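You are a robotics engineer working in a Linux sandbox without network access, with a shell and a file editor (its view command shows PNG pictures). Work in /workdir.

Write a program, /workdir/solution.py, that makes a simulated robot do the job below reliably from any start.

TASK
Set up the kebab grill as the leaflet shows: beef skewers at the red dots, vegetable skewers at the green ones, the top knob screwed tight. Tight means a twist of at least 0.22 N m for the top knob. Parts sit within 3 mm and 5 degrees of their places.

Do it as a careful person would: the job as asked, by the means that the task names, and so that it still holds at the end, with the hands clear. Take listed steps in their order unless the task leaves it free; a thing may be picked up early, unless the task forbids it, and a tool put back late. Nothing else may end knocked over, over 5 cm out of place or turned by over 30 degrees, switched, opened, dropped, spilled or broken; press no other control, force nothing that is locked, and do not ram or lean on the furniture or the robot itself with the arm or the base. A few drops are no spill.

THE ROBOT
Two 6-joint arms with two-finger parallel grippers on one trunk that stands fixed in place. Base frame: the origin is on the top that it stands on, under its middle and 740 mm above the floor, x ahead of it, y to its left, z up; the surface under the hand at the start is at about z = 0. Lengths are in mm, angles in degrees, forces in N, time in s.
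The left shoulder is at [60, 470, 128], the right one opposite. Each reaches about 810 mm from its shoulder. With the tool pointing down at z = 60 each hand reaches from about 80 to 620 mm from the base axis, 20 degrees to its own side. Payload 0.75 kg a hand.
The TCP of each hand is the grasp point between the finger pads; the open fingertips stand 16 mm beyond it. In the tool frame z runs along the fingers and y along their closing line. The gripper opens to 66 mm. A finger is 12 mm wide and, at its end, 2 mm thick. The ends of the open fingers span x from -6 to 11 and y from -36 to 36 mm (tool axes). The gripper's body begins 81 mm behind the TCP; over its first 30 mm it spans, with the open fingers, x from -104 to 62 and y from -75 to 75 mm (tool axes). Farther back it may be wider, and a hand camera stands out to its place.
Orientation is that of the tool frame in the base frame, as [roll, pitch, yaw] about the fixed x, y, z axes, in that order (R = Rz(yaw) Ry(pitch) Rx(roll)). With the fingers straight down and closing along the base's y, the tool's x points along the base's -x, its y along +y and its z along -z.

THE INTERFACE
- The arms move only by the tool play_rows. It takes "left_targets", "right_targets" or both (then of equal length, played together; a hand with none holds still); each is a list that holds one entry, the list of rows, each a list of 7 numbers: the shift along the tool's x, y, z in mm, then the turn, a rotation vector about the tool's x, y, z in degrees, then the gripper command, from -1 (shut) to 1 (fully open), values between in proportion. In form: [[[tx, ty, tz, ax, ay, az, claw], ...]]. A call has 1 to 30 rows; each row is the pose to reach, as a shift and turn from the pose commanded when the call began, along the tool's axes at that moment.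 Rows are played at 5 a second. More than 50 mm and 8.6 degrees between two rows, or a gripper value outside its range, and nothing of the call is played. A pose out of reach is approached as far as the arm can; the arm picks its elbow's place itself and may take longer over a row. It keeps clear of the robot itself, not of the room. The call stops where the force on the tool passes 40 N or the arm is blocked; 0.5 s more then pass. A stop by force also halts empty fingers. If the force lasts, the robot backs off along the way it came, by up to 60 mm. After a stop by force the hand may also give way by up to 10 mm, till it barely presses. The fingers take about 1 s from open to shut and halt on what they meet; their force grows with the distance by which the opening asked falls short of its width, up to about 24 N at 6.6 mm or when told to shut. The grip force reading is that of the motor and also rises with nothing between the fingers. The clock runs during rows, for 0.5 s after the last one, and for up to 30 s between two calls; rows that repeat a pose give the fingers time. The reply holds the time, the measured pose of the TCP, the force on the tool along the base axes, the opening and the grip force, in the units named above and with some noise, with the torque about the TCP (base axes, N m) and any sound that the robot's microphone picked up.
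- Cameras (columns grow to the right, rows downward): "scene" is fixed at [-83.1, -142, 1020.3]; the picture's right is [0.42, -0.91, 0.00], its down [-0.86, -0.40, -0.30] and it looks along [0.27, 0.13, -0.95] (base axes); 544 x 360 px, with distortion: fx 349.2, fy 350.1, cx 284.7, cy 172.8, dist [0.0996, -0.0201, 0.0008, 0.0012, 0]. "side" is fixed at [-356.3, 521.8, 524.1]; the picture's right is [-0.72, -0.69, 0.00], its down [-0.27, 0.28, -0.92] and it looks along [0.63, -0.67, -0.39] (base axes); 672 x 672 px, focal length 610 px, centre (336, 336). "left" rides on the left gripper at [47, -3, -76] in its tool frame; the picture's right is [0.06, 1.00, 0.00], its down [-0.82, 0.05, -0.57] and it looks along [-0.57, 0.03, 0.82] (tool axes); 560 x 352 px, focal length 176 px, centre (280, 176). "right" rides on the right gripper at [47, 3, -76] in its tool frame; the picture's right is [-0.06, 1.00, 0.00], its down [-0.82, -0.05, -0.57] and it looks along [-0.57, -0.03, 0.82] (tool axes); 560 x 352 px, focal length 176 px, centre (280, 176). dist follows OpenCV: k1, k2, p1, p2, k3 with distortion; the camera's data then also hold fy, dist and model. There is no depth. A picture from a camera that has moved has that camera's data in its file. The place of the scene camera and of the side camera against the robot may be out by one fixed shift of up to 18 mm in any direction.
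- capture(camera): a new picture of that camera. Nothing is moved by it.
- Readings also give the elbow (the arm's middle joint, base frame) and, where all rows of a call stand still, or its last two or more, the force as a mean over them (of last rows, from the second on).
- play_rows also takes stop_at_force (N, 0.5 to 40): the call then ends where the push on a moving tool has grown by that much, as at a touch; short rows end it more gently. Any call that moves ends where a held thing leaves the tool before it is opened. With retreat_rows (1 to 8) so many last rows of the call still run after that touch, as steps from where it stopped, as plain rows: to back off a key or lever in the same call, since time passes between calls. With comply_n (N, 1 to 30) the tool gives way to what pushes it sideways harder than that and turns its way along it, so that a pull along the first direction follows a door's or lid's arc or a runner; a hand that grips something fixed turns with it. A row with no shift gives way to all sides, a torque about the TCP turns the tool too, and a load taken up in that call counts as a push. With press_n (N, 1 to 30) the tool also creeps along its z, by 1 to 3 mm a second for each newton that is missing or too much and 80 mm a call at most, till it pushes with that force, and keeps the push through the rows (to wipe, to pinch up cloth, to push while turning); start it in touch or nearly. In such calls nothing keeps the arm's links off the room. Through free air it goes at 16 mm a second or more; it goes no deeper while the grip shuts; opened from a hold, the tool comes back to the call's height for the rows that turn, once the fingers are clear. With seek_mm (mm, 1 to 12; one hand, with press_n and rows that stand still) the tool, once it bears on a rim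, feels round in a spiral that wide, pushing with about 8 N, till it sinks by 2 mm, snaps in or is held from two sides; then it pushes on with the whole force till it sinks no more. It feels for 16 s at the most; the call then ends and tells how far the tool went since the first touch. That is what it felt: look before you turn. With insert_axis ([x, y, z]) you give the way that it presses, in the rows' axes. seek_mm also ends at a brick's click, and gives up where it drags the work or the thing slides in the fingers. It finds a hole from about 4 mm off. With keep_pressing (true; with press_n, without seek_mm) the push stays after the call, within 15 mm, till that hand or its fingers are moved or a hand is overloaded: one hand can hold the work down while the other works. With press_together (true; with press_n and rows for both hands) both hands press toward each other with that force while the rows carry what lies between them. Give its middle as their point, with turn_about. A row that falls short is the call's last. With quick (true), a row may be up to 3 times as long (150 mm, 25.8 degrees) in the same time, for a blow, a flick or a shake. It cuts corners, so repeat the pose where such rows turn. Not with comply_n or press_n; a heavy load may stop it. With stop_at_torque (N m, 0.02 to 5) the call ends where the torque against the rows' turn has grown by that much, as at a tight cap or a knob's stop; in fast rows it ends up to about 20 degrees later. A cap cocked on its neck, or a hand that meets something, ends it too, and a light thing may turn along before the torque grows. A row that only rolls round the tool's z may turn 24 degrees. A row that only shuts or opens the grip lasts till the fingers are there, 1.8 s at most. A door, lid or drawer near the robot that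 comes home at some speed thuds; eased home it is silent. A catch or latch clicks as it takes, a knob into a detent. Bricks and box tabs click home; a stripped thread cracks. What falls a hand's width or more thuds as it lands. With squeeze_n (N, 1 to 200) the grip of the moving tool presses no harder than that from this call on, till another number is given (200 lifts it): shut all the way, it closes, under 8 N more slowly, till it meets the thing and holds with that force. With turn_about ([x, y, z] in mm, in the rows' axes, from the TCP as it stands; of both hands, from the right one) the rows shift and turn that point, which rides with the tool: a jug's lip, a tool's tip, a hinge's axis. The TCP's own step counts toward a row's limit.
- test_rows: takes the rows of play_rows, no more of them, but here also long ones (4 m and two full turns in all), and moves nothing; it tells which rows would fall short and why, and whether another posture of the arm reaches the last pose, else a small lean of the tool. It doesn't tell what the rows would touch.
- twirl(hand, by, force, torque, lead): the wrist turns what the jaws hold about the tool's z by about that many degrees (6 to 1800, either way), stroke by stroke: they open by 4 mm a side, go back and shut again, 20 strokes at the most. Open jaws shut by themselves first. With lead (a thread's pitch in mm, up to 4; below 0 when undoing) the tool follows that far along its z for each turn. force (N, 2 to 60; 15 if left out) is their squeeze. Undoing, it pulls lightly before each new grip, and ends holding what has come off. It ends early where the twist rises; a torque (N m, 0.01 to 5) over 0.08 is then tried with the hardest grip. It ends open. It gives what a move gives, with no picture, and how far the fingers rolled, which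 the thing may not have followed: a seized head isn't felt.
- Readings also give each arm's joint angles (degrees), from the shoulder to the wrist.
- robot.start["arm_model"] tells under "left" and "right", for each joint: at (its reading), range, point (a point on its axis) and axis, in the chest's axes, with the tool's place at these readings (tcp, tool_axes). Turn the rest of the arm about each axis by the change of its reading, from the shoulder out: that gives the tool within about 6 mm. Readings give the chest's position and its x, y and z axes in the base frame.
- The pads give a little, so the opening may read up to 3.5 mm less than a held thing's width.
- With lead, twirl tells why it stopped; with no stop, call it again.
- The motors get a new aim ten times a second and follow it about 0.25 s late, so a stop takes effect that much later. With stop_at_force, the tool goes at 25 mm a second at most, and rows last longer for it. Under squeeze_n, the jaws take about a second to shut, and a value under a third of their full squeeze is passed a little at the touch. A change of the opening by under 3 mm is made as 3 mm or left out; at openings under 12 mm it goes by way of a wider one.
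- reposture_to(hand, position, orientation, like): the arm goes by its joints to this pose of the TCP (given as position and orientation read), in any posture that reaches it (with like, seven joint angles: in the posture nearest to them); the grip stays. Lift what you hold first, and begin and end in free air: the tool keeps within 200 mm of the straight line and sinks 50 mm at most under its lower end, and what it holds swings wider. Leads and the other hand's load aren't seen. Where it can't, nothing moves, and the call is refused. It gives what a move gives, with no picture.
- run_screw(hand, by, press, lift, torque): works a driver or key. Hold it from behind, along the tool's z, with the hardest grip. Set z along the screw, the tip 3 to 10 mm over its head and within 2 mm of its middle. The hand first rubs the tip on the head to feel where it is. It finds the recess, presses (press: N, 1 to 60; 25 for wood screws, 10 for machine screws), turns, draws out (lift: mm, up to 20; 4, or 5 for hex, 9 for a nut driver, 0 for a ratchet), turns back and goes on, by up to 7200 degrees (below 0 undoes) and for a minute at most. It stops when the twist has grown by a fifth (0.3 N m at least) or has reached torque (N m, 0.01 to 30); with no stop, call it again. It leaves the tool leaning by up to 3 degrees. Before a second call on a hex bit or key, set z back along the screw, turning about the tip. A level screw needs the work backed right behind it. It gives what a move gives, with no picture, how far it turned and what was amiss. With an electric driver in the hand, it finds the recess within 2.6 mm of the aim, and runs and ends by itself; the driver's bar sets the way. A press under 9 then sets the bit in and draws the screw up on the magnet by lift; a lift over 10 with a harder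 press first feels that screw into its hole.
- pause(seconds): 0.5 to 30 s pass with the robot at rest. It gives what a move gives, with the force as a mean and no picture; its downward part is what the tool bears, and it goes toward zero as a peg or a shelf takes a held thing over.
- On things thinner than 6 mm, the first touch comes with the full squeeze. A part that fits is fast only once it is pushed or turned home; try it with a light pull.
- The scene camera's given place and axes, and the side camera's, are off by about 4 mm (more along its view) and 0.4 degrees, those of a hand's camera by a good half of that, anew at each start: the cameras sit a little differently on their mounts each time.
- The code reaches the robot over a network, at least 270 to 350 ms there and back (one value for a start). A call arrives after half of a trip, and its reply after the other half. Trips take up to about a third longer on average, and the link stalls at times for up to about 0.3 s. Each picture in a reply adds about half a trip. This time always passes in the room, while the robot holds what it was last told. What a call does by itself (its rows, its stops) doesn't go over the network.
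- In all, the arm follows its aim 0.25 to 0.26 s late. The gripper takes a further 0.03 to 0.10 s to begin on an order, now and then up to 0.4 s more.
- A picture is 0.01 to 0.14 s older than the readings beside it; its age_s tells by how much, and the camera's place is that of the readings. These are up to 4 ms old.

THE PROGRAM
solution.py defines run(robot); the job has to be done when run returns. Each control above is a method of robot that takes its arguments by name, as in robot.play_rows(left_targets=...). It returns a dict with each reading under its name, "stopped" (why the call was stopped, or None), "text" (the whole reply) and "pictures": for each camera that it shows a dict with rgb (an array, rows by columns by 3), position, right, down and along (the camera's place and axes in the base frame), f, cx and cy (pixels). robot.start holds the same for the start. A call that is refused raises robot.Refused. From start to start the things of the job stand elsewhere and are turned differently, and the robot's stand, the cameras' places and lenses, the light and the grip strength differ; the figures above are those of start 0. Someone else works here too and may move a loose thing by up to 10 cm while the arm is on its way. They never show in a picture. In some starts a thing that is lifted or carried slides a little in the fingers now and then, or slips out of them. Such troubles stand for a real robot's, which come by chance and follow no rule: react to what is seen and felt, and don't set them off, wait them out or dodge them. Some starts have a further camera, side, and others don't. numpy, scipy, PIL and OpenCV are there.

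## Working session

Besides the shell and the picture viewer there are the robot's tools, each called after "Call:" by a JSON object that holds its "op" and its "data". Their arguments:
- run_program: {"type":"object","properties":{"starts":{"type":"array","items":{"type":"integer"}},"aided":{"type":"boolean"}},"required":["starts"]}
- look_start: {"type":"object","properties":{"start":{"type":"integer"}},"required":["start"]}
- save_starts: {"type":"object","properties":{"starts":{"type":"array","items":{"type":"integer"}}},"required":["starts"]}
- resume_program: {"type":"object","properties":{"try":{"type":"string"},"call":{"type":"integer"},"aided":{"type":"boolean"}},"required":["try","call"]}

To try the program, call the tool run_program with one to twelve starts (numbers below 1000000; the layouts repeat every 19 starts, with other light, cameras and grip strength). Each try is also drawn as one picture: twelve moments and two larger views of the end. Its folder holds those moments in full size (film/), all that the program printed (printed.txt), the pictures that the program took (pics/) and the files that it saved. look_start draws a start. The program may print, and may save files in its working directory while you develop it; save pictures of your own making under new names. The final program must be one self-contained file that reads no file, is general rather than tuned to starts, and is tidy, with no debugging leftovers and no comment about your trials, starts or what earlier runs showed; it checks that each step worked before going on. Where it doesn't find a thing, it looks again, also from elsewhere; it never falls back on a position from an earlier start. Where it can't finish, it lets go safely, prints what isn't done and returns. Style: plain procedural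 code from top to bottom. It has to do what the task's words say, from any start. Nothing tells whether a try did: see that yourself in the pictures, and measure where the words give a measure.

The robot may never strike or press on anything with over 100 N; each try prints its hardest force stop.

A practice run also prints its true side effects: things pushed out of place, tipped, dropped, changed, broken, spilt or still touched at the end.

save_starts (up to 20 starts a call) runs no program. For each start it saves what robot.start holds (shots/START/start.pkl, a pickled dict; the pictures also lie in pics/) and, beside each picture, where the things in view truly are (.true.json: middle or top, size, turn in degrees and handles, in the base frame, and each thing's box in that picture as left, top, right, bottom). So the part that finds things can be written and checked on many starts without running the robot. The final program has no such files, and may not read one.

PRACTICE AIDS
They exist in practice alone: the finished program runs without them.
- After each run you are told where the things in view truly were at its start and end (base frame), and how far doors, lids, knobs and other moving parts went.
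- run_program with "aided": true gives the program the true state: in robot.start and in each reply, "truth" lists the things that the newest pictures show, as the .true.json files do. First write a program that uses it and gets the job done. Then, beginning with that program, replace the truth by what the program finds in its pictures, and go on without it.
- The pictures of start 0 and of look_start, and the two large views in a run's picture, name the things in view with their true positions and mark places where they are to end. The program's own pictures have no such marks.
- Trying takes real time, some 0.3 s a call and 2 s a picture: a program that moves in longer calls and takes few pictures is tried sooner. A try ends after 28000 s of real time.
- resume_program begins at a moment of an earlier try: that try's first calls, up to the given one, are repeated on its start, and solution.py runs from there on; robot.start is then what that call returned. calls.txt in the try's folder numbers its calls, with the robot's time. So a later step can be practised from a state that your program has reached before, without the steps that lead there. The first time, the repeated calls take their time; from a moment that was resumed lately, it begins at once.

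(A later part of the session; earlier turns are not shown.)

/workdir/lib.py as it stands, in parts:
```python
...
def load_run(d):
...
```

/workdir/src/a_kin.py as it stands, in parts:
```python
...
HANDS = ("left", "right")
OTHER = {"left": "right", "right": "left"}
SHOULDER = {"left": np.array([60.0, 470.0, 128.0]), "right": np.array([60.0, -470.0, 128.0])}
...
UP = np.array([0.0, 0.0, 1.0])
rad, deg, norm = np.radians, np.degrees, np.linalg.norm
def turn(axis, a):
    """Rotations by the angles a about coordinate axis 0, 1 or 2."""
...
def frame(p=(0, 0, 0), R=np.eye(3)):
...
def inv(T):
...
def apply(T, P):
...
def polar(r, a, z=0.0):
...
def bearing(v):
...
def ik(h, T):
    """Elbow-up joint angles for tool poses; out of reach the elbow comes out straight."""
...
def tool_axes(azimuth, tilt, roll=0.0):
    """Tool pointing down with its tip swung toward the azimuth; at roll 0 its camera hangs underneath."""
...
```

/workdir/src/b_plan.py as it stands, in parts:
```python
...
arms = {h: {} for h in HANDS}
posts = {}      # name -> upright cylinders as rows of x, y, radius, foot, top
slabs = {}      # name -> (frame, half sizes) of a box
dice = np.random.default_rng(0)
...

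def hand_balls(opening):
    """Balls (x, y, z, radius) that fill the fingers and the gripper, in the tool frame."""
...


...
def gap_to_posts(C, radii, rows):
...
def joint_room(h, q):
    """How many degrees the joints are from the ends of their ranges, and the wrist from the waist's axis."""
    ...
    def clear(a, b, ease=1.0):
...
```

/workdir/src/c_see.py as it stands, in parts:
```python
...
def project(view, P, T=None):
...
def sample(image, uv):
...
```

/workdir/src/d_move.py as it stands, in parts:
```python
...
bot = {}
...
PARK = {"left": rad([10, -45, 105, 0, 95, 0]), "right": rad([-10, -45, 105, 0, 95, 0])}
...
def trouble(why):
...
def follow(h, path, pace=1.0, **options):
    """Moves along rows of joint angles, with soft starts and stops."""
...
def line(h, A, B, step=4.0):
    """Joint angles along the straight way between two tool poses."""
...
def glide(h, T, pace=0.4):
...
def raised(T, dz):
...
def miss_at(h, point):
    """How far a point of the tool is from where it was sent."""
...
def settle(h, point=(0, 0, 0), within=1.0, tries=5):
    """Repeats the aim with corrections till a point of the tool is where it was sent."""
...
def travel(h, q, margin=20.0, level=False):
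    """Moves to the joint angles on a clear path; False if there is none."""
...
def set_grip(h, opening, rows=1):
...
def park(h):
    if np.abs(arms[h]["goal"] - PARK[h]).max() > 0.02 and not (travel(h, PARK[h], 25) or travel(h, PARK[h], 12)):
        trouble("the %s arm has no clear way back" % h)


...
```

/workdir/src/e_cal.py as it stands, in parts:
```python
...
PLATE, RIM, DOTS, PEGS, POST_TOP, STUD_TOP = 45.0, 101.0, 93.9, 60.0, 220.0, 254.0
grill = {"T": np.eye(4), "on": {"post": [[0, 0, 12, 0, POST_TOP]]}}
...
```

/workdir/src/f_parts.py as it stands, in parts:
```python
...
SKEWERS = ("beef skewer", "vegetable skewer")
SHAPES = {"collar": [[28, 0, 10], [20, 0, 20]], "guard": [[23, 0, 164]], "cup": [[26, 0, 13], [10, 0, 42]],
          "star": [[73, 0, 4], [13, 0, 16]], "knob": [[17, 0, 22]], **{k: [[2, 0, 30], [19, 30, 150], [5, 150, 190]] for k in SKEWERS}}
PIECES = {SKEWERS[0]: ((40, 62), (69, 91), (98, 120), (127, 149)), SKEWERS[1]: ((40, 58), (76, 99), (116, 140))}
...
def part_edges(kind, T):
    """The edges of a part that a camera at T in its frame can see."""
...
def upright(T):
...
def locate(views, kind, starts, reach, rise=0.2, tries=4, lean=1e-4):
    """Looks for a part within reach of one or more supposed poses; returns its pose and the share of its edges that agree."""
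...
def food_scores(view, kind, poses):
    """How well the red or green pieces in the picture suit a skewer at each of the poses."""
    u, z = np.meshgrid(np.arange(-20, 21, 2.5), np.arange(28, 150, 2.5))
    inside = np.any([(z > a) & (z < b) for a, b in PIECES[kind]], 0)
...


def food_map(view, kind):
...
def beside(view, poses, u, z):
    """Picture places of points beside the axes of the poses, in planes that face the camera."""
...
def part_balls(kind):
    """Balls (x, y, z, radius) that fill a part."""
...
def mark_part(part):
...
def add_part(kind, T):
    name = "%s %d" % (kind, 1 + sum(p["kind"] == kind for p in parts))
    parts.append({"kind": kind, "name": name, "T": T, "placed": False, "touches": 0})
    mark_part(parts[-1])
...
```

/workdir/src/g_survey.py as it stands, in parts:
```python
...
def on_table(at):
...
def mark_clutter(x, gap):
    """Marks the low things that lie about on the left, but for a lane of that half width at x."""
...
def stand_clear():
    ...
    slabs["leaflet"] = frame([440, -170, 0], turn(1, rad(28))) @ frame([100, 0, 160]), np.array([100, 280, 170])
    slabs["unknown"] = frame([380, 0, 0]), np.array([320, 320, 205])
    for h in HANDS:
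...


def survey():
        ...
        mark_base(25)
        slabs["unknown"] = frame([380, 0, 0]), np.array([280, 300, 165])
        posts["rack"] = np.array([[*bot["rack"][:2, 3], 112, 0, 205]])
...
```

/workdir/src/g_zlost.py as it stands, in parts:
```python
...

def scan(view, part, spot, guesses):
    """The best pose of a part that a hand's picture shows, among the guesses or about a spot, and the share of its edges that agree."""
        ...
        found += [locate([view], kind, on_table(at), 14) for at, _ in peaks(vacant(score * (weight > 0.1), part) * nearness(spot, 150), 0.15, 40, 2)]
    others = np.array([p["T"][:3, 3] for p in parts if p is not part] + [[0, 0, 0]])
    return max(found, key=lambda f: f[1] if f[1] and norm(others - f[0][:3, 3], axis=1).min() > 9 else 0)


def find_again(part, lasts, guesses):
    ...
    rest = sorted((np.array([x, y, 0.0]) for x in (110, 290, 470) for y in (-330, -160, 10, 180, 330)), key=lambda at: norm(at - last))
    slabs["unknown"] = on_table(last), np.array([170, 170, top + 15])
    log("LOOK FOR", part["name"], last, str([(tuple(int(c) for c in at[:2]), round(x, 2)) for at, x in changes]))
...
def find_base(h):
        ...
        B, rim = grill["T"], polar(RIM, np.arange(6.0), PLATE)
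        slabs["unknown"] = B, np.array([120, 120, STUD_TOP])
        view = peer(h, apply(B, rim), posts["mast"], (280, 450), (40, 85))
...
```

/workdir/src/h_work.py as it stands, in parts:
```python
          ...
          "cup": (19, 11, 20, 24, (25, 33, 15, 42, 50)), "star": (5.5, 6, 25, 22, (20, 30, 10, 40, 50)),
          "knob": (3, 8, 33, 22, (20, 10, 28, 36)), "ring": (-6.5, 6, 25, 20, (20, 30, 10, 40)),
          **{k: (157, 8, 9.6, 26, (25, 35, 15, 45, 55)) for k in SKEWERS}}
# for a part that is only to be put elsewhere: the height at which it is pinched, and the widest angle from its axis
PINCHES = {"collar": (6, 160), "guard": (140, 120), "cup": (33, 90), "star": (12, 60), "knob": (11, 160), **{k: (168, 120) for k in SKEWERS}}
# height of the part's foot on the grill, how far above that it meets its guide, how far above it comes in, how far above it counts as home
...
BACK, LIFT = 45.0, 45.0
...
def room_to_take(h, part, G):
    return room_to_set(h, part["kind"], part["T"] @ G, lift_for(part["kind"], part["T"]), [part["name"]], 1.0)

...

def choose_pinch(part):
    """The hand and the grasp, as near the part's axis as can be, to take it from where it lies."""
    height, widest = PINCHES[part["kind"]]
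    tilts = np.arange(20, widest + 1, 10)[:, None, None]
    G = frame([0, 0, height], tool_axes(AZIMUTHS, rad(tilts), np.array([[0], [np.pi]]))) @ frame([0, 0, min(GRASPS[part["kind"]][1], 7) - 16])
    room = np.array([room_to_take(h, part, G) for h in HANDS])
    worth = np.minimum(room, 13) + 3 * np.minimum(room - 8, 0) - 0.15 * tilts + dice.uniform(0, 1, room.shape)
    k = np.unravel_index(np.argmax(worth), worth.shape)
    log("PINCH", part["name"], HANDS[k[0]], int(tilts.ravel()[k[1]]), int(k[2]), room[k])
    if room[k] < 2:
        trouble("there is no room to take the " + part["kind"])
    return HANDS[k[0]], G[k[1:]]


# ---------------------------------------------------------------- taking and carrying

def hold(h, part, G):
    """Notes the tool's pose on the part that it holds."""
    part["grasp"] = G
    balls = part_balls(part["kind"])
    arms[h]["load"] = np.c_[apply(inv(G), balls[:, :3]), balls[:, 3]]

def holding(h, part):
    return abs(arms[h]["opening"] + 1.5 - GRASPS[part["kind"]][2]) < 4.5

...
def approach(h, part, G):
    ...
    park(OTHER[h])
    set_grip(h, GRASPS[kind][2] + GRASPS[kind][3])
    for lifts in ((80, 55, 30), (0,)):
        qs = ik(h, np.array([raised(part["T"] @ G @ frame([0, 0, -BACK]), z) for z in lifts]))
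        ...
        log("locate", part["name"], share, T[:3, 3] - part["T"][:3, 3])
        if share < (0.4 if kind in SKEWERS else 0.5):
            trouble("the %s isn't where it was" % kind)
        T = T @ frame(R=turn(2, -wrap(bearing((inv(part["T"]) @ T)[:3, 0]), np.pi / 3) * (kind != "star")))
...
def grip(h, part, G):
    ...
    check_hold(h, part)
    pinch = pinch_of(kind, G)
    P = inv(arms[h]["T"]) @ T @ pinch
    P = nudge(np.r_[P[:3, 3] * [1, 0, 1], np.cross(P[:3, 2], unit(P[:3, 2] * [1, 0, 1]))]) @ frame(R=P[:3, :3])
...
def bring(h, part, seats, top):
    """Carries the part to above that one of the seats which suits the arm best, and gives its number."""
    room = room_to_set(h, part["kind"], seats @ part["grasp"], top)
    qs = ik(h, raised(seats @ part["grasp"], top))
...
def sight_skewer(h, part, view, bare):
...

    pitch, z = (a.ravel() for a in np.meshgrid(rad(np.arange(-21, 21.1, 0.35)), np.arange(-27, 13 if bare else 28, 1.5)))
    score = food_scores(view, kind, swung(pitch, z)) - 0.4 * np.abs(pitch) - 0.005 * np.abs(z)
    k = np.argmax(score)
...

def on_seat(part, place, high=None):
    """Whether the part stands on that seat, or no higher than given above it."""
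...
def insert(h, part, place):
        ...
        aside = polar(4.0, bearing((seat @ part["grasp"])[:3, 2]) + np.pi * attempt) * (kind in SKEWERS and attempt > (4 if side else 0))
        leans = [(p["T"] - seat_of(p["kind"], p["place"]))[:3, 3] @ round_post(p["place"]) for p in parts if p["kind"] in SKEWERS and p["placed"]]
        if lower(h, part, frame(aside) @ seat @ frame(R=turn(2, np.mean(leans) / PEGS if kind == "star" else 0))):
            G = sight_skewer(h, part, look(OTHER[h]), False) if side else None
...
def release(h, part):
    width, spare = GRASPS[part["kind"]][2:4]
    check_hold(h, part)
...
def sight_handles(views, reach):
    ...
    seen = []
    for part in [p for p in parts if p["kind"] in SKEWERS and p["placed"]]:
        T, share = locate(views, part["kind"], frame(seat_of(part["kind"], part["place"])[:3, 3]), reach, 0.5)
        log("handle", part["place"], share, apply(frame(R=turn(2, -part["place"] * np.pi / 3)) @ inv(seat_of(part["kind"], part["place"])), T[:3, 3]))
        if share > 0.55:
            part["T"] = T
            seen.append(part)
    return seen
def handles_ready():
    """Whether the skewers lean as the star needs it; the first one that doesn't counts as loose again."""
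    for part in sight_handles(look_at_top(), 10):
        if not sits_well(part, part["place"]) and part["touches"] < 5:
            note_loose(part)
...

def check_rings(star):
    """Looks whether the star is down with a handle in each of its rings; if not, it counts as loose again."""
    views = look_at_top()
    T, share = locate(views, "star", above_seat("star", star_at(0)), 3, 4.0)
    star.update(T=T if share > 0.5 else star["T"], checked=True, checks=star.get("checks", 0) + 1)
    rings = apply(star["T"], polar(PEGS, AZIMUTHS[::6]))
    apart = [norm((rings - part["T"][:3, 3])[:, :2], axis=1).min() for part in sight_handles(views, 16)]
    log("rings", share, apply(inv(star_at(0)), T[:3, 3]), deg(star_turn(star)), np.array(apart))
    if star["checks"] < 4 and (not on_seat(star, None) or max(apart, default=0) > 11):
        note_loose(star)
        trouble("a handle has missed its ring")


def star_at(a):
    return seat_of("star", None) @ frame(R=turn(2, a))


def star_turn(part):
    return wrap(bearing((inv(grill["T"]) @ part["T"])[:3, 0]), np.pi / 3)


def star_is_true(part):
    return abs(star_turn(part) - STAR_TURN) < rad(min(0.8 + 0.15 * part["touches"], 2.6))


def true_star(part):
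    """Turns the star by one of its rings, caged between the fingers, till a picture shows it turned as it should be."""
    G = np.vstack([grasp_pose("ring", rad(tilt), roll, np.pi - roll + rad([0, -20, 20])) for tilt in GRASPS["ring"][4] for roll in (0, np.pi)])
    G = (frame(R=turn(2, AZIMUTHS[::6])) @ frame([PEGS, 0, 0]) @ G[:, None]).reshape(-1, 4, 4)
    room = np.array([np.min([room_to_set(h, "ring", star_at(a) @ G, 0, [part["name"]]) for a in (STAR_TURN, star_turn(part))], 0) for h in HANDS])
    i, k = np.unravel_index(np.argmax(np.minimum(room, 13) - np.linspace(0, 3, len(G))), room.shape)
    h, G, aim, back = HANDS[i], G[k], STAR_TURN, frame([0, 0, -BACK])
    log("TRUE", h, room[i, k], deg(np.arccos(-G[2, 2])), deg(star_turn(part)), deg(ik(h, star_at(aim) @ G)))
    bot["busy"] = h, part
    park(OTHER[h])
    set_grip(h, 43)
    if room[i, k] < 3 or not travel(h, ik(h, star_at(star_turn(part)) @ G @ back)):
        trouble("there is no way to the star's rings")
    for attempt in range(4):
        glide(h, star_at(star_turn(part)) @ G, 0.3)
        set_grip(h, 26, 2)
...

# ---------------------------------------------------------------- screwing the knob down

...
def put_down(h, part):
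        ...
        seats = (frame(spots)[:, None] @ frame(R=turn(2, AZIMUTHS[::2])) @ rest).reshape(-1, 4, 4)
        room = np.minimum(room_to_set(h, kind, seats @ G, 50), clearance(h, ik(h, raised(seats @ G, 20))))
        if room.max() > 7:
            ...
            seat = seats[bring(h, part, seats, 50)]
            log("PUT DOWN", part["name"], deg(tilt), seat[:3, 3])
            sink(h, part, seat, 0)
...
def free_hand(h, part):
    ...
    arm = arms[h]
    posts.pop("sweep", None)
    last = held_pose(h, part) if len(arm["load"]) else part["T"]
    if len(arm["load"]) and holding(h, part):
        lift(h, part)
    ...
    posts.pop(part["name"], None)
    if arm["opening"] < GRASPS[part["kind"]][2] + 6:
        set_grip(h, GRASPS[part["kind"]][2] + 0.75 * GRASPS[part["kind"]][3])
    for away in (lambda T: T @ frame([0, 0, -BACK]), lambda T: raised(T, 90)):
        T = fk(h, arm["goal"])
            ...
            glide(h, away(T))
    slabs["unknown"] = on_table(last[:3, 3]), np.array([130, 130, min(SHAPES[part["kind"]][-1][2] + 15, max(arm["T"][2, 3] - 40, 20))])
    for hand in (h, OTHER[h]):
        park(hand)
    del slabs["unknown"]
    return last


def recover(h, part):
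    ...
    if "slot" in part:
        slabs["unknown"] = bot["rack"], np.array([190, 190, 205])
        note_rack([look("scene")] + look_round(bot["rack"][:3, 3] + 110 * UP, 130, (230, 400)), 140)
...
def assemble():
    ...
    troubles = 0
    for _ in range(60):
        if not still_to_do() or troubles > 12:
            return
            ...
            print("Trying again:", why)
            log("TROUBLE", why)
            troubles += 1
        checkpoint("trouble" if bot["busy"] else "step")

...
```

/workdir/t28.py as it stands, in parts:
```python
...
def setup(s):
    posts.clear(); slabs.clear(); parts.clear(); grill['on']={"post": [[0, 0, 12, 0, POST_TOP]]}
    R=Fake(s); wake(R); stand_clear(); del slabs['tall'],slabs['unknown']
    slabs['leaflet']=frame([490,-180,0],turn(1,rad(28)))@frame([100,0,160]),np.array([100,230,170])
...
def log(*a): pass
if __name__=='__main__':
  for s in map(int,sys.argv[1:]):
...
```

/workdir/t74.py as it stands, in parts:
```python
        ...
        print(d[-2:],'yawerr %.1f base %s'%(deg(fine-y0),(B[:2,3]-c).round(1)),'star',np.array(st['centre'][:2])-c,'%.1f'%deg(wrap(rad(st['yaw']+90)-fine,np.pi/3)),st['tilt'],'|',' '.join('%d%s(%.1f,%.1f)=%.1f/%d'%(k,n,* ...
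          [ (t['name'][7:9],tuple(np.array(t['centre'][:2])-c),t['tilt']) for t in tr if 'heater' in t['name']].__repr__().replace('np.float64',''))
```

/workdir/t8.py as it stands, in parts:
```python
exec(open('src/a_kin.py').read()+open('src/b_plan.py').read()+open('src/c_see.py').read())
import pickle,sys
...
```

View /workdir/view/a.png

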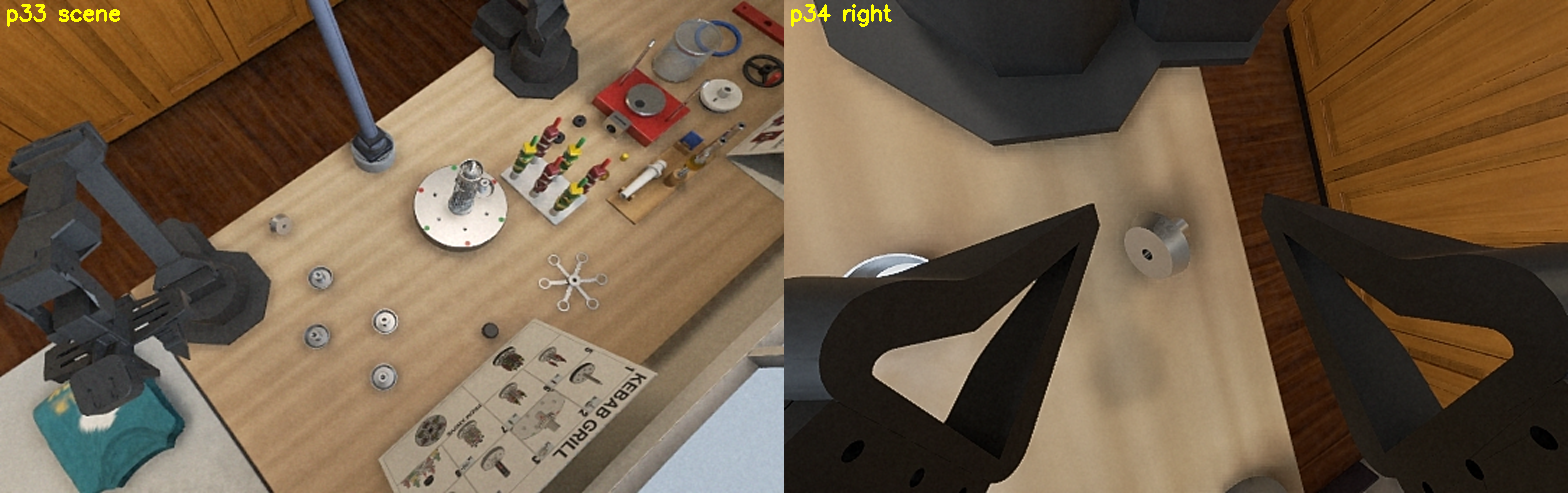

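```bash
cd /workdir; cat sub.py; cp -r src bak/src_015b; cat > e1.py <<'E'
from sub import sub
H='src/h_work.py'; D='src/d_move.py'; L='src/g_zlost.py'; S='src/g_survey.py'; F='src/f_parts.py'; B='src/b_plan.py'
# grip styles
sub(H,'''"knob": (3, 8, 33, 22, (20, 10, 28, 36)), "ring": (-6.5, 6, 25, 20, (20, 30, 10, 40)),''','''"knob": (3, 8, 33, 22, (20, 10, 28, 36)), "ring": (-6.5, 6, 25, 20, (20, 30, 10, 40)), "dish": (0, 7, 52, 14, ()),''')
sub(H,'''# for a part that is only to be put elsewhere: the height at which it is pinched, and the widest angle from its axis
PINCHES = {"collar": (6, 160), "guard": (140, 120), "cup": (33, 90), "star": (12, 60), "knob": (11, 160), **{k: (168, 120) for k in SKEWERS}}''',
'''# for a part that is only to be put elsewhere: the height at which it is pinched, and the least and widest angle from its axis
PINCHES = {"collar": (6, 20, 160), "guard": (140, 20, 120), "cup": (33, 20, 90), "dish": (13, 90, 180), "star": (12, 20, 60),
           "knob": (11, 20, 160), **{k: (168, 20, 120) for k in SKEWERS}}''')
sub(H,'''    return room_to_set(h, part["kind"], part["T"] @ G, lift_for''','''    return room_to_set(h, part["by"], part["T"] @ G, lift_for''')
a=open(H).read(); i=a.index('def choose_pinch'); j=a.index('# ---------------------------------------------------------------- taking and carrying')
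a=a[:i]+'''def choose_pinch(part):
    """The hand and the grasp, as near the part's axis as can be, to take it from where it lies; a cup may be taken by its dish."""
    choices = []
    for by in [part["kind"]] + ["dish"] * (part["kind"] == "cup"):
        (height, least, widest), (_, past, width, spare, _) = PINCHES[by], GRASPS[by]
        tilts = np.arange(least, widest + 1, 10)[:, None, None]
        G = frame([0, 0, height], tool_axes(AZIMUTHS, rad(tilts), np.array([[0], [np.pi]]))) @ frame([0, 0, min(past, 7) - 16])
        tips = apply(part["T"] @ G.reshape(-1, 4, 4), [[x, y * (width + spare + 4), 16] for x in (-6, 6) for y in (-0.5, 0.5)])
        over_table = tips[..., 2].min(1).reshape(G.shape[:3]) - grill["T"][2, 3]
        room = np.minimum([room_to_take(h, dict(part, by=by), G) for h in HANDS], 6 + 3 * over_table)
        worth = np.minimum(room, 13) + 3 * np.minimum(room - 8, 0) - 0.15 * tilts + dice.uniform(0, 1, room.shape)
        k = np.unravel_index(np.argmax(worth), worth.shape)
        log("PINCH", part["name"], by, HANDS[k[0]], int(tilts.ravel()[k[1]]), int(k[2]), room[k])
        choices += [(worth[k], by, HANDS[k[0]], G[k[1:]])] * int(room[k] > 2)
    if not choices:
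        trouble("there is no room to take the " + part["kind"])
    _, part["by"], h, G = max(choices, key=lambda c: c[0])
    return h, G


'''+a[j:]
open(H,'w').write(a)
sub(H,'''GRASPS[part["kind"]][2]) < 4.5''','''GRASPS[part["by"]][2]) < 4.5''')
sub(H,'''    set_grip(h, GRASPS[kind][2] + GRASPS[kind][3])
''','''    set_grip(h, sum(GRASPS[part["by"]][2:4]))
''')
sub(H,'''    pinch = pinch_of(kind, G)
    P = inv(arms[h]["T"])''','''    pinch = pinch_of(part["by"], G)
    P = inv(arms[h]["T"])''')
sub(H,'''    room = room_to_set(h, part["kind"], seats @ part["grasp"], top)''','''    room = room_to_set(h, part["by"], seats @ part["grasp"], top)''')
sub(H,'''    width, spare = GRASPS[part["kind"]][2:4]''','''    width, spare = GRASPS[part["by"]][2:4]''')
sub(H,'''np.minimum(room_to_set(h, kind, seats @ G, 50)''','''np.minimum(room_to_set(h, part["by"], seats @ G, 50)''')
sub(H,'''    if arm["opening"] < GRASPS[part["kind"]][2] + 6:
        set_grip(h, GRASPS[part["kind"]][2] + 0.75 * GRASPS[part["kind"]][3])
''','''    width, spare = GRASPS[part["by"]][2:4]
    part["by"] = part["kind"]
    if arm["opening"] < width + 6:
        set_grip(h, width + 0.75 * spare)
''')
sub(F,'''{"kind": kind, "name": name, "T": T,''','''{"kind": kind, "by": kind, "name": name, "T": T,''')
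# feared boxes
sub(B,'''def hand_balls(opening):''','''def beware(T=frame(-999 * UP), half=(0, 0, 0)):
    """Marks a box in which things may stand that haven't been seen yet; without arguments there is none."""
    slabs["unknown"] = T, np.array(half)


def hand_balls(opening):''')
sub(D,'''    if np.abs(arms[h]["goal"] - PARK[h]).max() > 0.02 and not (travel(h, PARK[h], 25) or travel(h, PARK[h], 12)):
        trouble("the %s arm has no clear way back" % h)
''','''    """Takes the arm to its place of rest; where it must, through the top of the box of unseen things, or first straight up."""
    T, half = slabs["unknown"]
    for margin, sunk, rise in ((25, 0, 0), (12, 0, 0), (12, 40, 0), (12, 80, 0), (12, 999, 0), (8, 999, 40), (4, 999, 40)):
        beware(raised(T, -sunk), half)
        up = line(h, arms[h]["T"], raised(arms[h]["T"], rise))
        if rise and joint_room(h, up).min() > -2:
            follow(h, up, 0.3)
        parked = np.abs(arms[h]["goal"] - PARK[h]).max() < 0.02 or travel(h, PARK[h], margin)
        beware(T, half)
        if parked:
            return
    trouble("the %s arm has no clear way back" % h)
''')
sub(S,'''slabs["unknown"] = frame([380, 0, 0]), np.array([320, 320, 205])''','''beware(frame([380, 0, 0]), [320, 320, 205])''')
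sub(S,'''slabs["unknown"] = frame([380, 0, 0]), np.array([280, 300, 165])''','''beware(frame([380, 0, 0]), [280, 300, 165])''')
sub(S,'''    del slabs["unknown"]
''','''    beware()
''')
sub(L,'''slabs["unknown"] = on_table(last), np.array([170, 170, top + 15])''','''beware(on_table(last), [170, 170, top + 15])''')
sub(L,'''            break
    del slabs["unknown"]
''','''            break
    beware()
''')
sub(L,'''slabs["unknown"] = B, np.array([120, 120, STUD_TOP])''','''beware(B, [120, 120, STUD_TOP])''')
sub(L,'''        del slabs["unknown"]
''','''        beware()
''')
sub(H,'''slabs["unknown"] = on_table(last[:3, 3]), np.array([130, 130, min(SHAPES[part["kind"]][-1][2] + 15, max(arm["T"][2, 3] - 40, 20))])''','''beware(on_table(last[:3, 3]), [130, 130, min(SHAPES[part["kind"]][-1][2] + 15, max(arm["T"][2, 3] - 40, 20))])''')
sub(H,'''        park(hand)
    del slabs["unknown"]
''','''        park(hand)
    beware()
''')
sub(H,'''slabs["unknown"] = bot["rack"], np.array([190, 190, 205])''','''beware(bot["rack"], [190, 190, 205])''')
sub(H,'''        del slabs["unknown"]
''','''        beware()
''')
sub(H,'''    posts.pop("sweep", None)
''','''    posts.pop("sweep", None)
    beware()
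''')
sub(H,'''            log("TROUBLE", why)
''','''            log("TROUBLE", why)
            beware()
''')
sub(H,'''    for _ in range(60):
        if not still_to_do() or troubles > 12:''','''    for _ in range(90):
        if not still_to_do() or troubles > 20:''')
# the rack has been moved
sub(H,'''        if share < (0.4 if kind in SKEWERS else 0.5):
''','''        if share < (0.4 if kind in SKEWERS else 0.5) or "slot" in part and norm((T - part["T"])[:2, 3]) > 14:
''')
# scan: poses that are mostly hidden count for less
sub(L,'''    others = np.array([p["T"][:3, 3] for p in parts if p is not part] + [[0, 0, 0]])
    return max(found, key=lambda f: f[1] if f[1] and norm(others - f[0][:3, 3], axis=1).min() > 9 else 0)
''','''    others = np.array([p["T"][:3, 3] for p in parts if p is not part] + [[0, 0, 0]])
    found = [(T, share * min(in_sight(view, kind, T) / 0.7, 1)) for T, share in found if share and norm(others - T[:3, 3], axis=1).min() > 9]
    return max(found, key=lambda f: f[1], default=(None, 0.0))
''')
sub(L,'''def scan(view, part''','''def in_sight(view, kind, T):
    """The share of a part's edges that the fingers and the picture's border leave in view."""
    C = inv(T) @ view["T"]
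    return sample(view["open"], project(view, part_edges(kind, C)[:, :3], C)).mean()


def scan(view, part''')
E
python e1.py; grep -n 'slabs\["unknown"\]' src/[a-h]_*.py; sed -i "s/del slabs\['tall'\],slabs\['unknown'\]/del slabs['tall']; beware()/" t28.py
```

```text
def sub(f,a,b,n=1):
    s=open(f).read(); assert s.count(a)==n,(f,a,s.count(a)); open(f,'w').write(s.replace(a,b))
src/b_plan.py:17:    slabs["unknown"] = T, np.array(half)
src/d_move.py:160:    T, half = slabs["unknown"]
```

```bash
cd /workdir; cat > e2.py <<'E'
from sub import sub
H='src/h_work.py'; F='src/f_parts.py'
sub(H,'''        leans = [(p["T"] - seat_of(p["kind"], p["place"]))[:3, 3] @ round_post(p["place"]) for p in parts if p["kind"] in SKEWERS and p["placed"]]
        if lower(h, part, frame(aside) @ seat @ frame(R=turn(2, np.mean(leans) / PEGS if kind == "star" else 0))):''',
'''        if lower(h, part, frame(aside) @ seat @ frame(R=turn(2, leans().mean() / PEGS if kind == "star" else 0))):''')
sub(H,'''def on_seat(part, place, high=None):''','''def set_skewers():
    return [p for p in parts if p["kind"] in SKEWERS and p["placed"]]


def leans():
    """How far the handles of the skewers on the grill lean round the post."""
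    return np.array([(p["T"] - seat_of(p["kind"], p["place"]))[:3, 3] @ round_post(p["place"]) for p in set_skewers()])


def on_seat(part, place, high=None):''')
sub(H,'''    for part in [p for p in parts if p["kind"] in SKEWERS and p["placed"]]:
''','''    for part in set_skewers():
''')
sub(H,'''        if share > 0.55:
            part["T"] = T
            seen''','''        if share > 0.5:
            part["T"] = T
            seen''')
sub(H,'''    for part in sight_handles(look_at_top(), 10):
        if not sits_well(part, part["place"]) and part["touches"] < 5:''','''    if len(sight_handles(look_at_top(), 10)) < 6:
        sight_handles(look_at_top(), 10)
    for part in set_skewers():
        if not sits_well(part, part["place"]) and part["touches"] < 6:''')
a=open(H).read(); i=a.index('def check_rings'); j=a.index('# ---------------------------------------------------------------- screwing')
a=a[:i]+'''def check_rings(star):
    """Looks whether the star is down with a handle in each of its rings; if not, it counts as loose again."""
    views = look_at_top()
    T, share = locate(views, "star", above_seat("star", star_at(0)), 3, 4.0)
    star.update(T=T if share > 0.5 else star["T"], checked=True)
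    rings = apply(star["T"], polar(PEGS, AZIMUTHS[::6]))
    apart = [norm((rings - part["T"][:3, 3])[:, :2], axis=1).min() for part in sight_handles(views, 16)]
    log("rings", share, apply(inv(star_at(0)), T[:3, 3]), deg(star_turn(star)), np.array(apart), deg(best_turn()))
    if star["touches"] < 6 and (not on_seat(star, None) or max(apart, default=0) > 11):
        note_loose(star)
        trouble("a handle has missed its ring")


def star_at(a):
    return seat_of("star", None) @ frame(R=turn(2, a))


def star_turn(star):
    return wrap(bearing((inv(grill["T"]) @ star["T"])[:3, 0]), np.pi / 3)


def best_turn():
    """The turn of the star at which it holds the skewers most upright."""
    return STAR_TURN * np.clip(leans() / 2, -1, 1).mean()


def star_is_true(star):
    return abs(star_turn(star) - best_turn()) < rad(1.2 + 0.2 * star["touches"]) or star["touches"] > 7


def true_star(star):
    """Turns the star by one of its rings, caged between the fingers."""
    ends, back = (star_at(star_turn(star)), star_at(best_turn())), frame([0, 0, -BACK])
    G = np.vstack([grasp_pose("ring", rad(tilt), roll, np.pi - roll + rad([0, -20, 20])) for tilt in GRASPS["ring"][4] for roll in (0, np.pi)])
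    G = (frame(R=turn(2, AZIMUTHS[::6])) @ frame([PEGS, 0, 0]) @ G[:, None]).reshape(-1, 4, 4)
    room = np.array([np.min([room_to_set(h, "ring", T @ G, 0, [star["name"]]) for T in ends], 0) for h in HANDS])
    i, k = np.unravel_index(np.argmax(np.minimum(room, 13) - np.linspace(0, 3, len(G))), room.shape)
    h, G = HANDS[i], G[k]
    log("TRUE", h, room[i, k], deg(np.arccos(-G[2, 2])), deg(star_turn(star)), deg(best_turn()))
    star["touches"] += 1
    park(OTHER[h])
    set_grip(h, 43)
    if room[i, k] < 3 or not travel(h, ik(h, ends[0] @ G @ back)):
        trouble("there is no way to the star's rings")
    bot["busy"] = h, star
    glide(h, ends[0] @ G, 0.3)
    set_grip(h, 26, 2)
    glide(h, ends[1] @ G, 0.1)
    settle(h, (0, 0, 10), 0.7, 3)
    log("caged", miss_at(h, (0, 0, 10)), arms[h]["opening"])
    set_grip(h, 43, 2)
    glide(h, ends[1] @ G @ back, 0.3)
    star.update(T=ends[1], checked=False)


'''+a[j:]
open(H,'w').write(a)
E
python e2.py; cat > t102.py <<'E'
# side views: old against new template and range
from lib import *
def scores(view,kind,poses,z0):
    u, z = np.meshgrid(np.arange(-20, 21, 2.5), np.arange(z0, 150, 2.5))
    inside = np.any([(z > a) & (z < b) for a, b in PIECES[kind]], 0)
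    weight = (np.where(inside, np.cos(u * np.pi / 25), -0.6 * (np.abs(u) < 11)) * (175 - z)).ravel()
    image, scores = np.dstack([food_map(view, kind), view["open"]]), []
    for T in np.array_split(poses, 1 + len(poses) // 200):
        food, seen = np.moveaxis(sample(image, beside(view, T, u, z)), -1, 0)
        scores.append(food @ weight / np.maximum(seen @ np.maximum(weight, 0), 0.4 * np.maximum(weight, 0).sum()))
    return np.concatenate(scores)
def go(view,z0,lo,hi,cz):
    kind,G=view['kind'],view['G1']; pinch=pinch_of(kind,G)
    pitch, z = (a.ravel() for a in np.meshgrid(rad(np.arange(-21, 21.1, 0.7)), np.arange(lo, hi, 1.5)))
    s=scores(view,kind,view['holder']@inv(G)@pinch@frame(polar(0, pitch, z), turn(1, pitch)) @ inv(pinch),z0)-0.4*np.abs(pitch)-cz*np.abs(z)
    k=np.argmax(s); far=np.abs(z-z[k])>15
    return s[k],-165*pitch[k],z[k],s[k]-s[far].max()
R=[]
for d in sorted(glob.glob('runs/01[49]_start*')):
    O=load_run(d)
    for n,v in O['V'].items():
        if v.get('side'):
            a=go(v,28,-27,28,.005); b=go(v,10.5,-36,28,.004); R.append((a,b))
            if abs(a[2]-b[2])>4 or abs(a[1]-b[1])>4 or b[3]<0.1 or abs(a[2])>8: print(d[-3:],n,v['kind'][:2],np.array(a),np.array(b))
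R=np.array(R); print(len(R),R.mean(0),np.percentile(R[:,:,3],[2,10,50],axis=0),np.percentile(R[:,:,0],[2,10,50],axis=0))
E
python t102.py
```

```text
111 81 ve [0.84 6.05 0.   0.98] [0.84 2.02 1.5  0.6 ]
306 93 be [  0.62 -24.19  -1.5    0.17] [  0.54 -36.29 -31.5    0.19]
306 95 be [  0.61 -12.1    0.     0.13] [  0.58 -16.13 -28.5    0.24]
306 97 be [ 0.7  -8.06  1.5   0.08] [  0.65 -14.11 -27.     0.2 ]
306 99 be [  0.75 -10.08   1.5    0.04] [  0.75 -14.11 -28.5    0.25]
306 101 be [  0.75 -10.08   1.5    0.  ] [  0.77 -14.11 -27.     0.29]
306 103 be [  0.75 -12.1    1.5    0.05] [  0.76 -18.14 -28.5    0.29]
306 105 be [ 0.69 -8.06  0.    0.24] [  0.62 -14.11 -30.     0.18]
306 134 ve [ 0.43 -4.03 -9.    0.24] [ 0.44 -4.03 -9.    0.29]
189 [[ 0.76 -1.46 -1.82  0.5 ]
 [ 0.77 -1.67 -2.91  0.5 ]] [[0.12 0.23]
 [0.24 0.38]
 [0.44 0.47]] [[0.41 0.41]
 [0.59 0.58]
 [0.81 0.81]]
```

```bash
cd /workdir; cat > e3.py <<'E'
from sub import sub
H='src/h_work.py'; F='src/f_parts.py'
sub(F,'np.arange(28, 150, 2.5)','np.arange(10.5, 150, 2.5)')
sub(H,'np.arange(-27, 13 if bare else 28, 1.5)','np.arange(-36, 13 if bare else 28, 1.5)')
sub(H,'- 0.005 * np.abs(z)','- 0.004 * np.abs(z)')
E
python e3.py; cat > t103.py <<'E'
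# Monte Carlo: can a dropped part be taken and put down?
exec(open('t28.py').read().split("if __name__")[0])
INFO=[]
def log(*a):
    if a[0] in('PINCH','PUT DOWN'): INFO.append(a)
def prepare(s,kind):
    R=setup(s)
    order=list(STEPS)
    for k in order[:order.index(kind)]:
        for place,p in zip(STEPS[k],[p for p in parts if p['kind']==k]): p['T']=seat_of(k,place); note_placed(p,place)
    same=[p for p in parts if p['kind']==kind]; dice.shuffle(same)
    n=dice.integers(len(same))
    for place,p in zip(list(STEPS[kind])[:n],same): p['T']=seat_of(kind,place); note_placed(p,place)
    return R,same[-1]
def drop(part,rest):
    kind=part['kind']; posts.pop(part['name']); tilt,z=rest; L=SHAPES[kind][-1][2]; balls=part_balls(kind)
    for _ in range(200):
        t=dice.choice([0,dice.uniform()]); at=(1-t)*part['T'][:3,3]+t*grill['T'][:3,3]+polar(dice.uniform(0,110),dice.uniform(0,6.3))
        T=frame([at[0],at[1],0],turn(2,dice.uniform(0,6.3)))@frame([-L/2*np.sin(rad(tilt)),0,z],turn(1,rad(tilt)))
        C=apply(T,balls[:,:3]); rows=np.vstack([*posts.values(),*[[[*SHOULDER[h][:2],105,0,20]] for h in HANDS]])
        if gap_to_posts(C[None],balls[:,3],rows)[0]>1 and at[0]>-20 and not (at[0]>480 and at[1]<60): break
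    part['T']=T; part.pop('slot',None); mark_part(part)
    x,y,z=apply(T,PINCHES[kind][0]*UP); mark_clutter(x,55*(y>310 and z<50))
if __name__=='__main__':
  kind={'beef':SKEWERS[0],'veg':SKEWERS[1]}.get(sys.argv[1],sys.argv[1]); rest=RESTS[kind][int(sys.argv[2])]; N=int(sys.argv[3]); ok=0; hist={}
  for i in range(N):
    s=dice.integers(19); R,part=prepare(s,kind)
    drop(part,rest); INFO.clear(); at=apply(part['T'],[0,0,SHAPES[kind][-1][2]/2]); yaw=deg(bearing(part['T'][:3,2]))
    try:
        place,p,h,G,room=choose_move([part],free_places(kind)[:1])
        if room>2: res='direct'
        else:
            h,G=choose_pinch(part); r=[a for a in INFO if a[2]==part['by']][0]
            T=part['T']@G; park(OTHER[h]); set_grip(h,sum(GRASPS[part['by']][2:4]))
            if not travel(h,ik(h,T@frame([0,0,-BACK]))): trouble('no way')
            glide(h,T); posts.pop(part['name']); hold(h,part,G); R.width[h]=GRASPS[part['by']][2]; set_grip(h,0); lift(h,part); put_down(h,part)
            res='%s put%d'%(part['by'],abs(round(INFO[-1][2])))
            if r[-1]<6: print('tight',s,at.round(),round(yaw),r[2:])
    except RuntimeError as e: res='FAIL'; print('FAIL',s,at.round(),round(yaw),e,[a[2:] for a in INFO if a[0]=='PINCH'])
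    hist[res]=hist.get(res,0)+1
  print(kind,rest,hist)
E
(python t103.py cup 1 70 > d1.txt 2>&1 &) ; python t103.py cup 2 50 > d2.txt 2>&1; sleep 45; cat d1.txt d2.txt | sed 's/np.float64//g' | cut -c1-200
```

```text
cup (75, 21) {'direct': 43, 'cup put0': 5, 'cup put40': 1, 'cup put20': 1}
```

```bash
cd /workdir; sleep 60; cat d1.txt | sed 's/np.float64//g' | cut -c1-200; (for a in "collar 1" "collar 2" "knob 1" "knob 2"; do python t103.py $a 25; done > d2.txt 2>&1 &); for a in "beef 0" "veg 0" "guard 1"; do python t103.py $a 30; done 2>&1 | sed 's/np.float64//g' | cut -c1-200;  cat d2.txt | sed 's/np.float64//g' | cut -c1-200
```

```text
cup (118, 29.4) {'dish put40': 29, 'cup put40': 6, 'cup put20': 27, 'dish put60': 7, 'dish put90': 1}
FAIL 10 [327. 183.  13.] 144 there is no room to take the beef skewer [('beef skewer', 'left', 90, 0, (-10.797988891601562))]
FAIL 1 [190. 247.  13.] 6 there is no room to take the beef skewer [('beef skewer', 'left', 80, 1, (-3.5345743548485533))]
FAIL 14 [304. 353.  13.] -65 there is no room to take the beef skewer [('beef skewer', 'left', 90, 1, (-3.335630416870117))]
FAIL 10 [194. 420.  13.] -142 there is no room to take the beef skewer [('beef skewer', 'left', 30, 1, (-7.293266739736595))]
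FAIL 17 [328. 335.  13.] -111 there is no room to put the beef skewer down [('beef skewer', 'left', 120, 1, (3.4021835450203195))]
FAIL 7 [391. 190.  13.] 105 there is no room to take the beef skewer [('beef skewer', 'left', 70, 1, (1.0577659606933594))]
FAIL 6 [140. 256.  13.] 49 there is no room to put the beef skewer down [('beef skewer', 'left', 120, 0, (6.099180683012932))]
FAIL 18 [437. 353.  13.] -176 there is no room to put the beef skewer down [('beef skewer', 'left', 90, 1, (14.806451612903226))]
FAIL 18 [193. 205.  13.] -14 there is no room to put the beef skewer down [('beef skewer', 'left', 80, 0, (4.698863983154297))]
FAIL 10 [230. 392.  13.] 56 there is no room to take the beef skewer [('beef skewer', 'left', 110, 0, (-17.54115867614746))]
FAIL 2 [332. 347.  13.] 61 there is no room to take the beef skewer [('beef skewer', 'left', 110, 1, (-1.306365966796875))]
FAIL 7 [153. 199.  13.] 13 there is no room to take the beef skewer [('beef skewer', 'left', 90, 1, (-2.886533479473183))]
FAIL 5 [443. 126.  13.] 62 there is no room to take the beef skewer [('beef skewer', 'left', 120, 0, (-4.8589081918039625))]
FAIL 15 [ 27. 298.  13.] 0 there is no room to take the beef skewer [('beef skewer', 'left', 120, 1, (-0.8629814089547203))]
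FAIL 7 [322. 402.  13.] -102 there is no room to put the beef skewer down [('beef skewer', 'left', 110, 0, (2.9787940979003906))]
FAIL 15 [107. 192.  13.] 29 there is no room to take the beef skewer [('beef skewer', 'left', 120, 0, (-1.4580917358398438))]
tight 8 [337. 398.  13.] -5 ('beef skewer', 'left', 90, 0, (4.711158752441406))
beef skewer (90, 13) {'direct': 10, 'FAIL': 16, 'beef skewer put90': 4}
FAIL 16 [116. 125.  13.] -97 there is no room to put the vegetable skewer down [('vegetable skewer', 'left', 110, 1, (13.391997629596341))]
FAIL 16 [273. 338.  13.] 131 there is no room to put the vegetable skewer down [('vegetable skewer', 'left', 110, 1, (10.013724268789673))]
FAIL 17 [143.  61.  13.] 35 there is no room to put the vegetable skewer down [('vegetable skewer', 'left', 90, 0, (11.599410110904325))]
FAIL 0 [200. 346.  13.] 32 there is no room to put the vegetable skewer down [('vegetable skewer', 'left', 100, 0, (8.237457836986176))]
FAIL 1 [290. 240.  13.] 176 there is no room to take the vegetable skewer [('vegetable skewer', 'left', 50, 0, (-1.3086323891916578))]
FAIL 6 [393. 150.  13.] -166 there is no room to put the vegetable skewer down [('vegetable skewer', 'left', 100, 1, (13.395986064787834))]
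FAIL 4 [295. 422.  13.] 177 there is no room to take the vegetable skewer [('vegetable skewer', 'left', 100, 0, (-5.317146368249134))]
FAIL 0 [143. 182.  13.] 82 there is no room to take the vegetable skewer [('vegetable skewer', 'left', 100, 1, (-0.9587879611599837))]
vegetable skewer (90, 13) {'FAIL': 8, 'vegetable skewer put90': 11, 'direct': 11}
tight 10 [313. -47.  23.] -178 ('guard', 'right', 90, 1, (5.2053345711000505))
FAIL 6 [449. -20.  23.] -36 there is no room to take the guard [('guard', 'right', 90, 1, (-2.1803266463741178))]
tight 3 [467. -21.  23.] -85 ('guard', 'right', 90, 1, (3.0257280411258822))
FAIL 11 [468.  93.  23.] -13 there is no room to take the guard [('guard', 'left', 100, 0, (0.38285363175084086))]
FAIL 16 [449. -17.  23.] 45 there is no room to take the guard [('guard', 'left', 90, 1, (0.6995943130985385))]
FAIL 5 [456. -46.  23.] -54 there is no room to take the guard [('guard', 'right', 80, 1, (-2.232437598320745))]
FAIL 17 [466.  41.  23.] -12 there is no room to take the guard [('guard', 'left', 110, 1, (-4.177038377331149))]
tight 15 [445.  74.  23.] -50 ('guard', 'right', 90, 0, (2.813466520526802))
FAIL 11 [416.  80.  23.] -95 there is no room to take the guard [('guard', 'left', 110, 0, (0.038269904352003614))]
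FAIL 8 [457. -12.  23.] 20 there is no room to take the guard [('guard', 'left', 100, 0, (-9.258047288463962))]
FAIL 16 [471. -55.  23.] -11 there is no room to take the guard [('guard', 'right', 100, 1, (-23.2481443343624))]
FAIL 8 [440.  12.  23.] -3 there is no room to take the guard [('guard', 'right', 110, 1, (1.928033644153226))]
FAIL 3 [475. -49.  23.] -74 there is no room to take the guard [('guard', 'right', 70, 0, (-6.30412120203818))]
guard (90, 22.5) {'guard put0': 7, 'FAIL': 10, 'direct': 12, 'guard put90': 1}
FAIL 17 [ 472. -159.   11.] -3 there is no room to put the collar down [('collar', 'right', 150, 1, (12.96467762608682))]
FAIL 6 [ 427. -156.   11.] -163 there is no room to put the collar down [('collar', 'right', 150, 1, (14.56935530324136))]
FAIL 11 [ 459. -154.   11.] -57 there is no room to put the collar down [('collar', 'right', 160, 1, (6.8908449311410225))]
collar (180, 21) {'collar put90': 22, 'FAIL': 3}
collar (90, 28) {'direct': 16, 'collar put40': 8, 'collar put60': 1}
```

```bash
cd /workdir; cat d2.txt | tail -4| sed 's/np.float64//g' | cut -c1-200; cat > t104.py <<'E'
exec(open('t103.py').read().split("if __name__")[0])
def best(part,by,height,least,widest,past,width,spare):
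    GRASPS[by]=(0,past,width,spare,())
    tilts = np.arange(least, widest + 1, 10)[:, None, None]
    G = frame([0, 0, height], tool_axes(AZIMUTHS, rad(tilts), np.array([[0], [np.pi]]))) @ frame([0, 0, min(past, 7) - 16])
    tips = apply(part["T"] @ G.reshape(-1, 4, 4), [[x, y * (width + spare + 4), 16] for x in (-6, 6) for y in (-0.5, 0.5)])
    over_table = tips[..., 2].min(1).reshape(G.shape[:3]) - grill["T"][2, 3]
    return np.minimum([room_to_take(h, dict(part, by=by), G) for h in HANDS], 6 + 3 * over_table).max()
kind={'beef':SKEWERS[0],'veg':SKEWERS[1]}.get(sys.argv[1],sys.argv[1]); A=[]
for i in range(int(sys.argv[2])):
    s=dice.integers(19); R,part=prepare(s,kind)
    posts['rack']=np.vstack([posts['rack'],posts['rack']*[1,1,0,0,0]+[0,0,36,0,9]])
    drop(part,RESTS[kind][kind=='guard'])
    if kind=='guard': A.append([best(part,'a',z,a,b,7,45,21) for z,a,b in ((140,20,120),(24,60,160),(82,50,130))])
    else: A.append([best(part,'a',168,20,120,7,9.6,26),best(part,'a',168,20,140,7,9.6,14),best(part,'a',15,60,160,7,4,20),best(part,'a',85,50,130,7,30,25),best(part,'a',50,50,130,7,30,25),best(part,'a',130,50,130,7,30,25)])
A=np.array(A); ok=A>4
print(kind,ok.mean(0),'with first',[(ok[:,0]|ok[:,k]).mean() for k in range(A.shape[1])],'any',ok.any(1).mean())
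E
python - <<'E'
import sys; sys.path.insert(0,'/workdir')
from sub import sub
sub('/workdir/t103.py',"and not (at[0]>480 and at[1]<60): break","and (norm(np.maximum(np.abs(apply(inv(slabs['leaflet'][0]),C))-slabs['leaflet'][1],0),axis=1)>balls[:,3]).all() and C[:,1].max()<440: break")
E
(python t104.py beef 60 > d1.txt &); python t104.py guard 50; sleep 30; cat d1.txt
```

```text
FAIL 1 [335.  32.  16.] -145 there is no room to take the knob [('knob', 'right', 100, 0, (-1.9029074145901594))]
FAIL 17 [ 354. -132.   16.] -176 there is no room to take the knob [('knob', 'right', 100, 1, (1.3162104652773943))]
FAIL 13 [413. -51.  16.] 1 there is no room to take the knob [('knob', 'right', 70, 1, (0.9026621757501943))]
knob (90, 16.5) {'knob put20': 3, 'knob put40': 8, 'knob put60': 2, 'direct': 8, 'FAIL': 3, 'knob put90': 1}Traceback (most recent call last):
  File "/workdir/t104.py", line 1, in <module>
    exec(open('t103.py').read().split("if __name__")[0])
    ~~~~^^^^^^^^^^^^^^^^^^^^^^^^^^^^^^^^^^^^^^^^^^^^^^^^
  File "<string>", line 2
    exec(open('t28.py').read().split("
                                     ^
SyntaxError: unterminated string literal (detected at line 2)
Traceback (most recent call last):
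  File "/workdir/t104.py", line 1, in <module>
    exec(open('t103.py').read().split("if __name__")[0])
    ~~~~^^^^^^^^^^^^^^^^^^^^^^^^^^^^^^^^^^^^^^^^^^^^^^^^
  File "<string>", line 2
    exec(open('t28.py').read().split("
                                     ^
SyntaxError: unterminated string literal (detected at line 2)
```

```bash
cd /workdir; sed -i "1s/.*/exec(open('t103.py').read().rsplit(\"if __name__\",1)[0])/" t104.py; grep -v FAIL d2.txt | cut -c1-150; (python t104.py beef 60 > d1.txt &); python t104.py guard 50; sleep 40; cat d1.txt
```

```text
collar (90, 28) {'direct': 16, 'collar put40': 8, 'collar put60': 1}
tight 0 [462. -27.  16.] -84 ('knob', 'right', 50, 1, np.float64(2.683690224924396))
tight 3 [409. -91.  16.] -134 ('knob', 'right', 90, 0, np.float64(4.102101282919606))
guard [0.86 0.78 0.88] with first [np.float64(0.86), np.float64(1.0), np.float64(0.98)] any 1.0
```

```bash
cd /workdir; sleep 60; cat d1.txt d2.txt | grep -v FAIL | sed 's/np.float64//g' | cut -c1-200; ps aux | grep t10[34] | head -3
```

```text
beef skewer [0.68 0.78 0.58 0.47 0.52 0.48] with first [(0.6833333333333333), (0.7833333333333333), (0.8833333333333333), (0.7666666666666667), (0.85), (0.7166666666666667)] any 0.95
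collar (90, 28) {'direct': 16, 'collar put40': 8, 'collar put60': 1}
tight 0 [462. -27.  16.] -84 ('knob', 'right', 50, 1, (2.683690224924396))
tight 3 [409. -91.  16.] -134 ('knob', 'right', 90, 0, (4.102101282919606))
```

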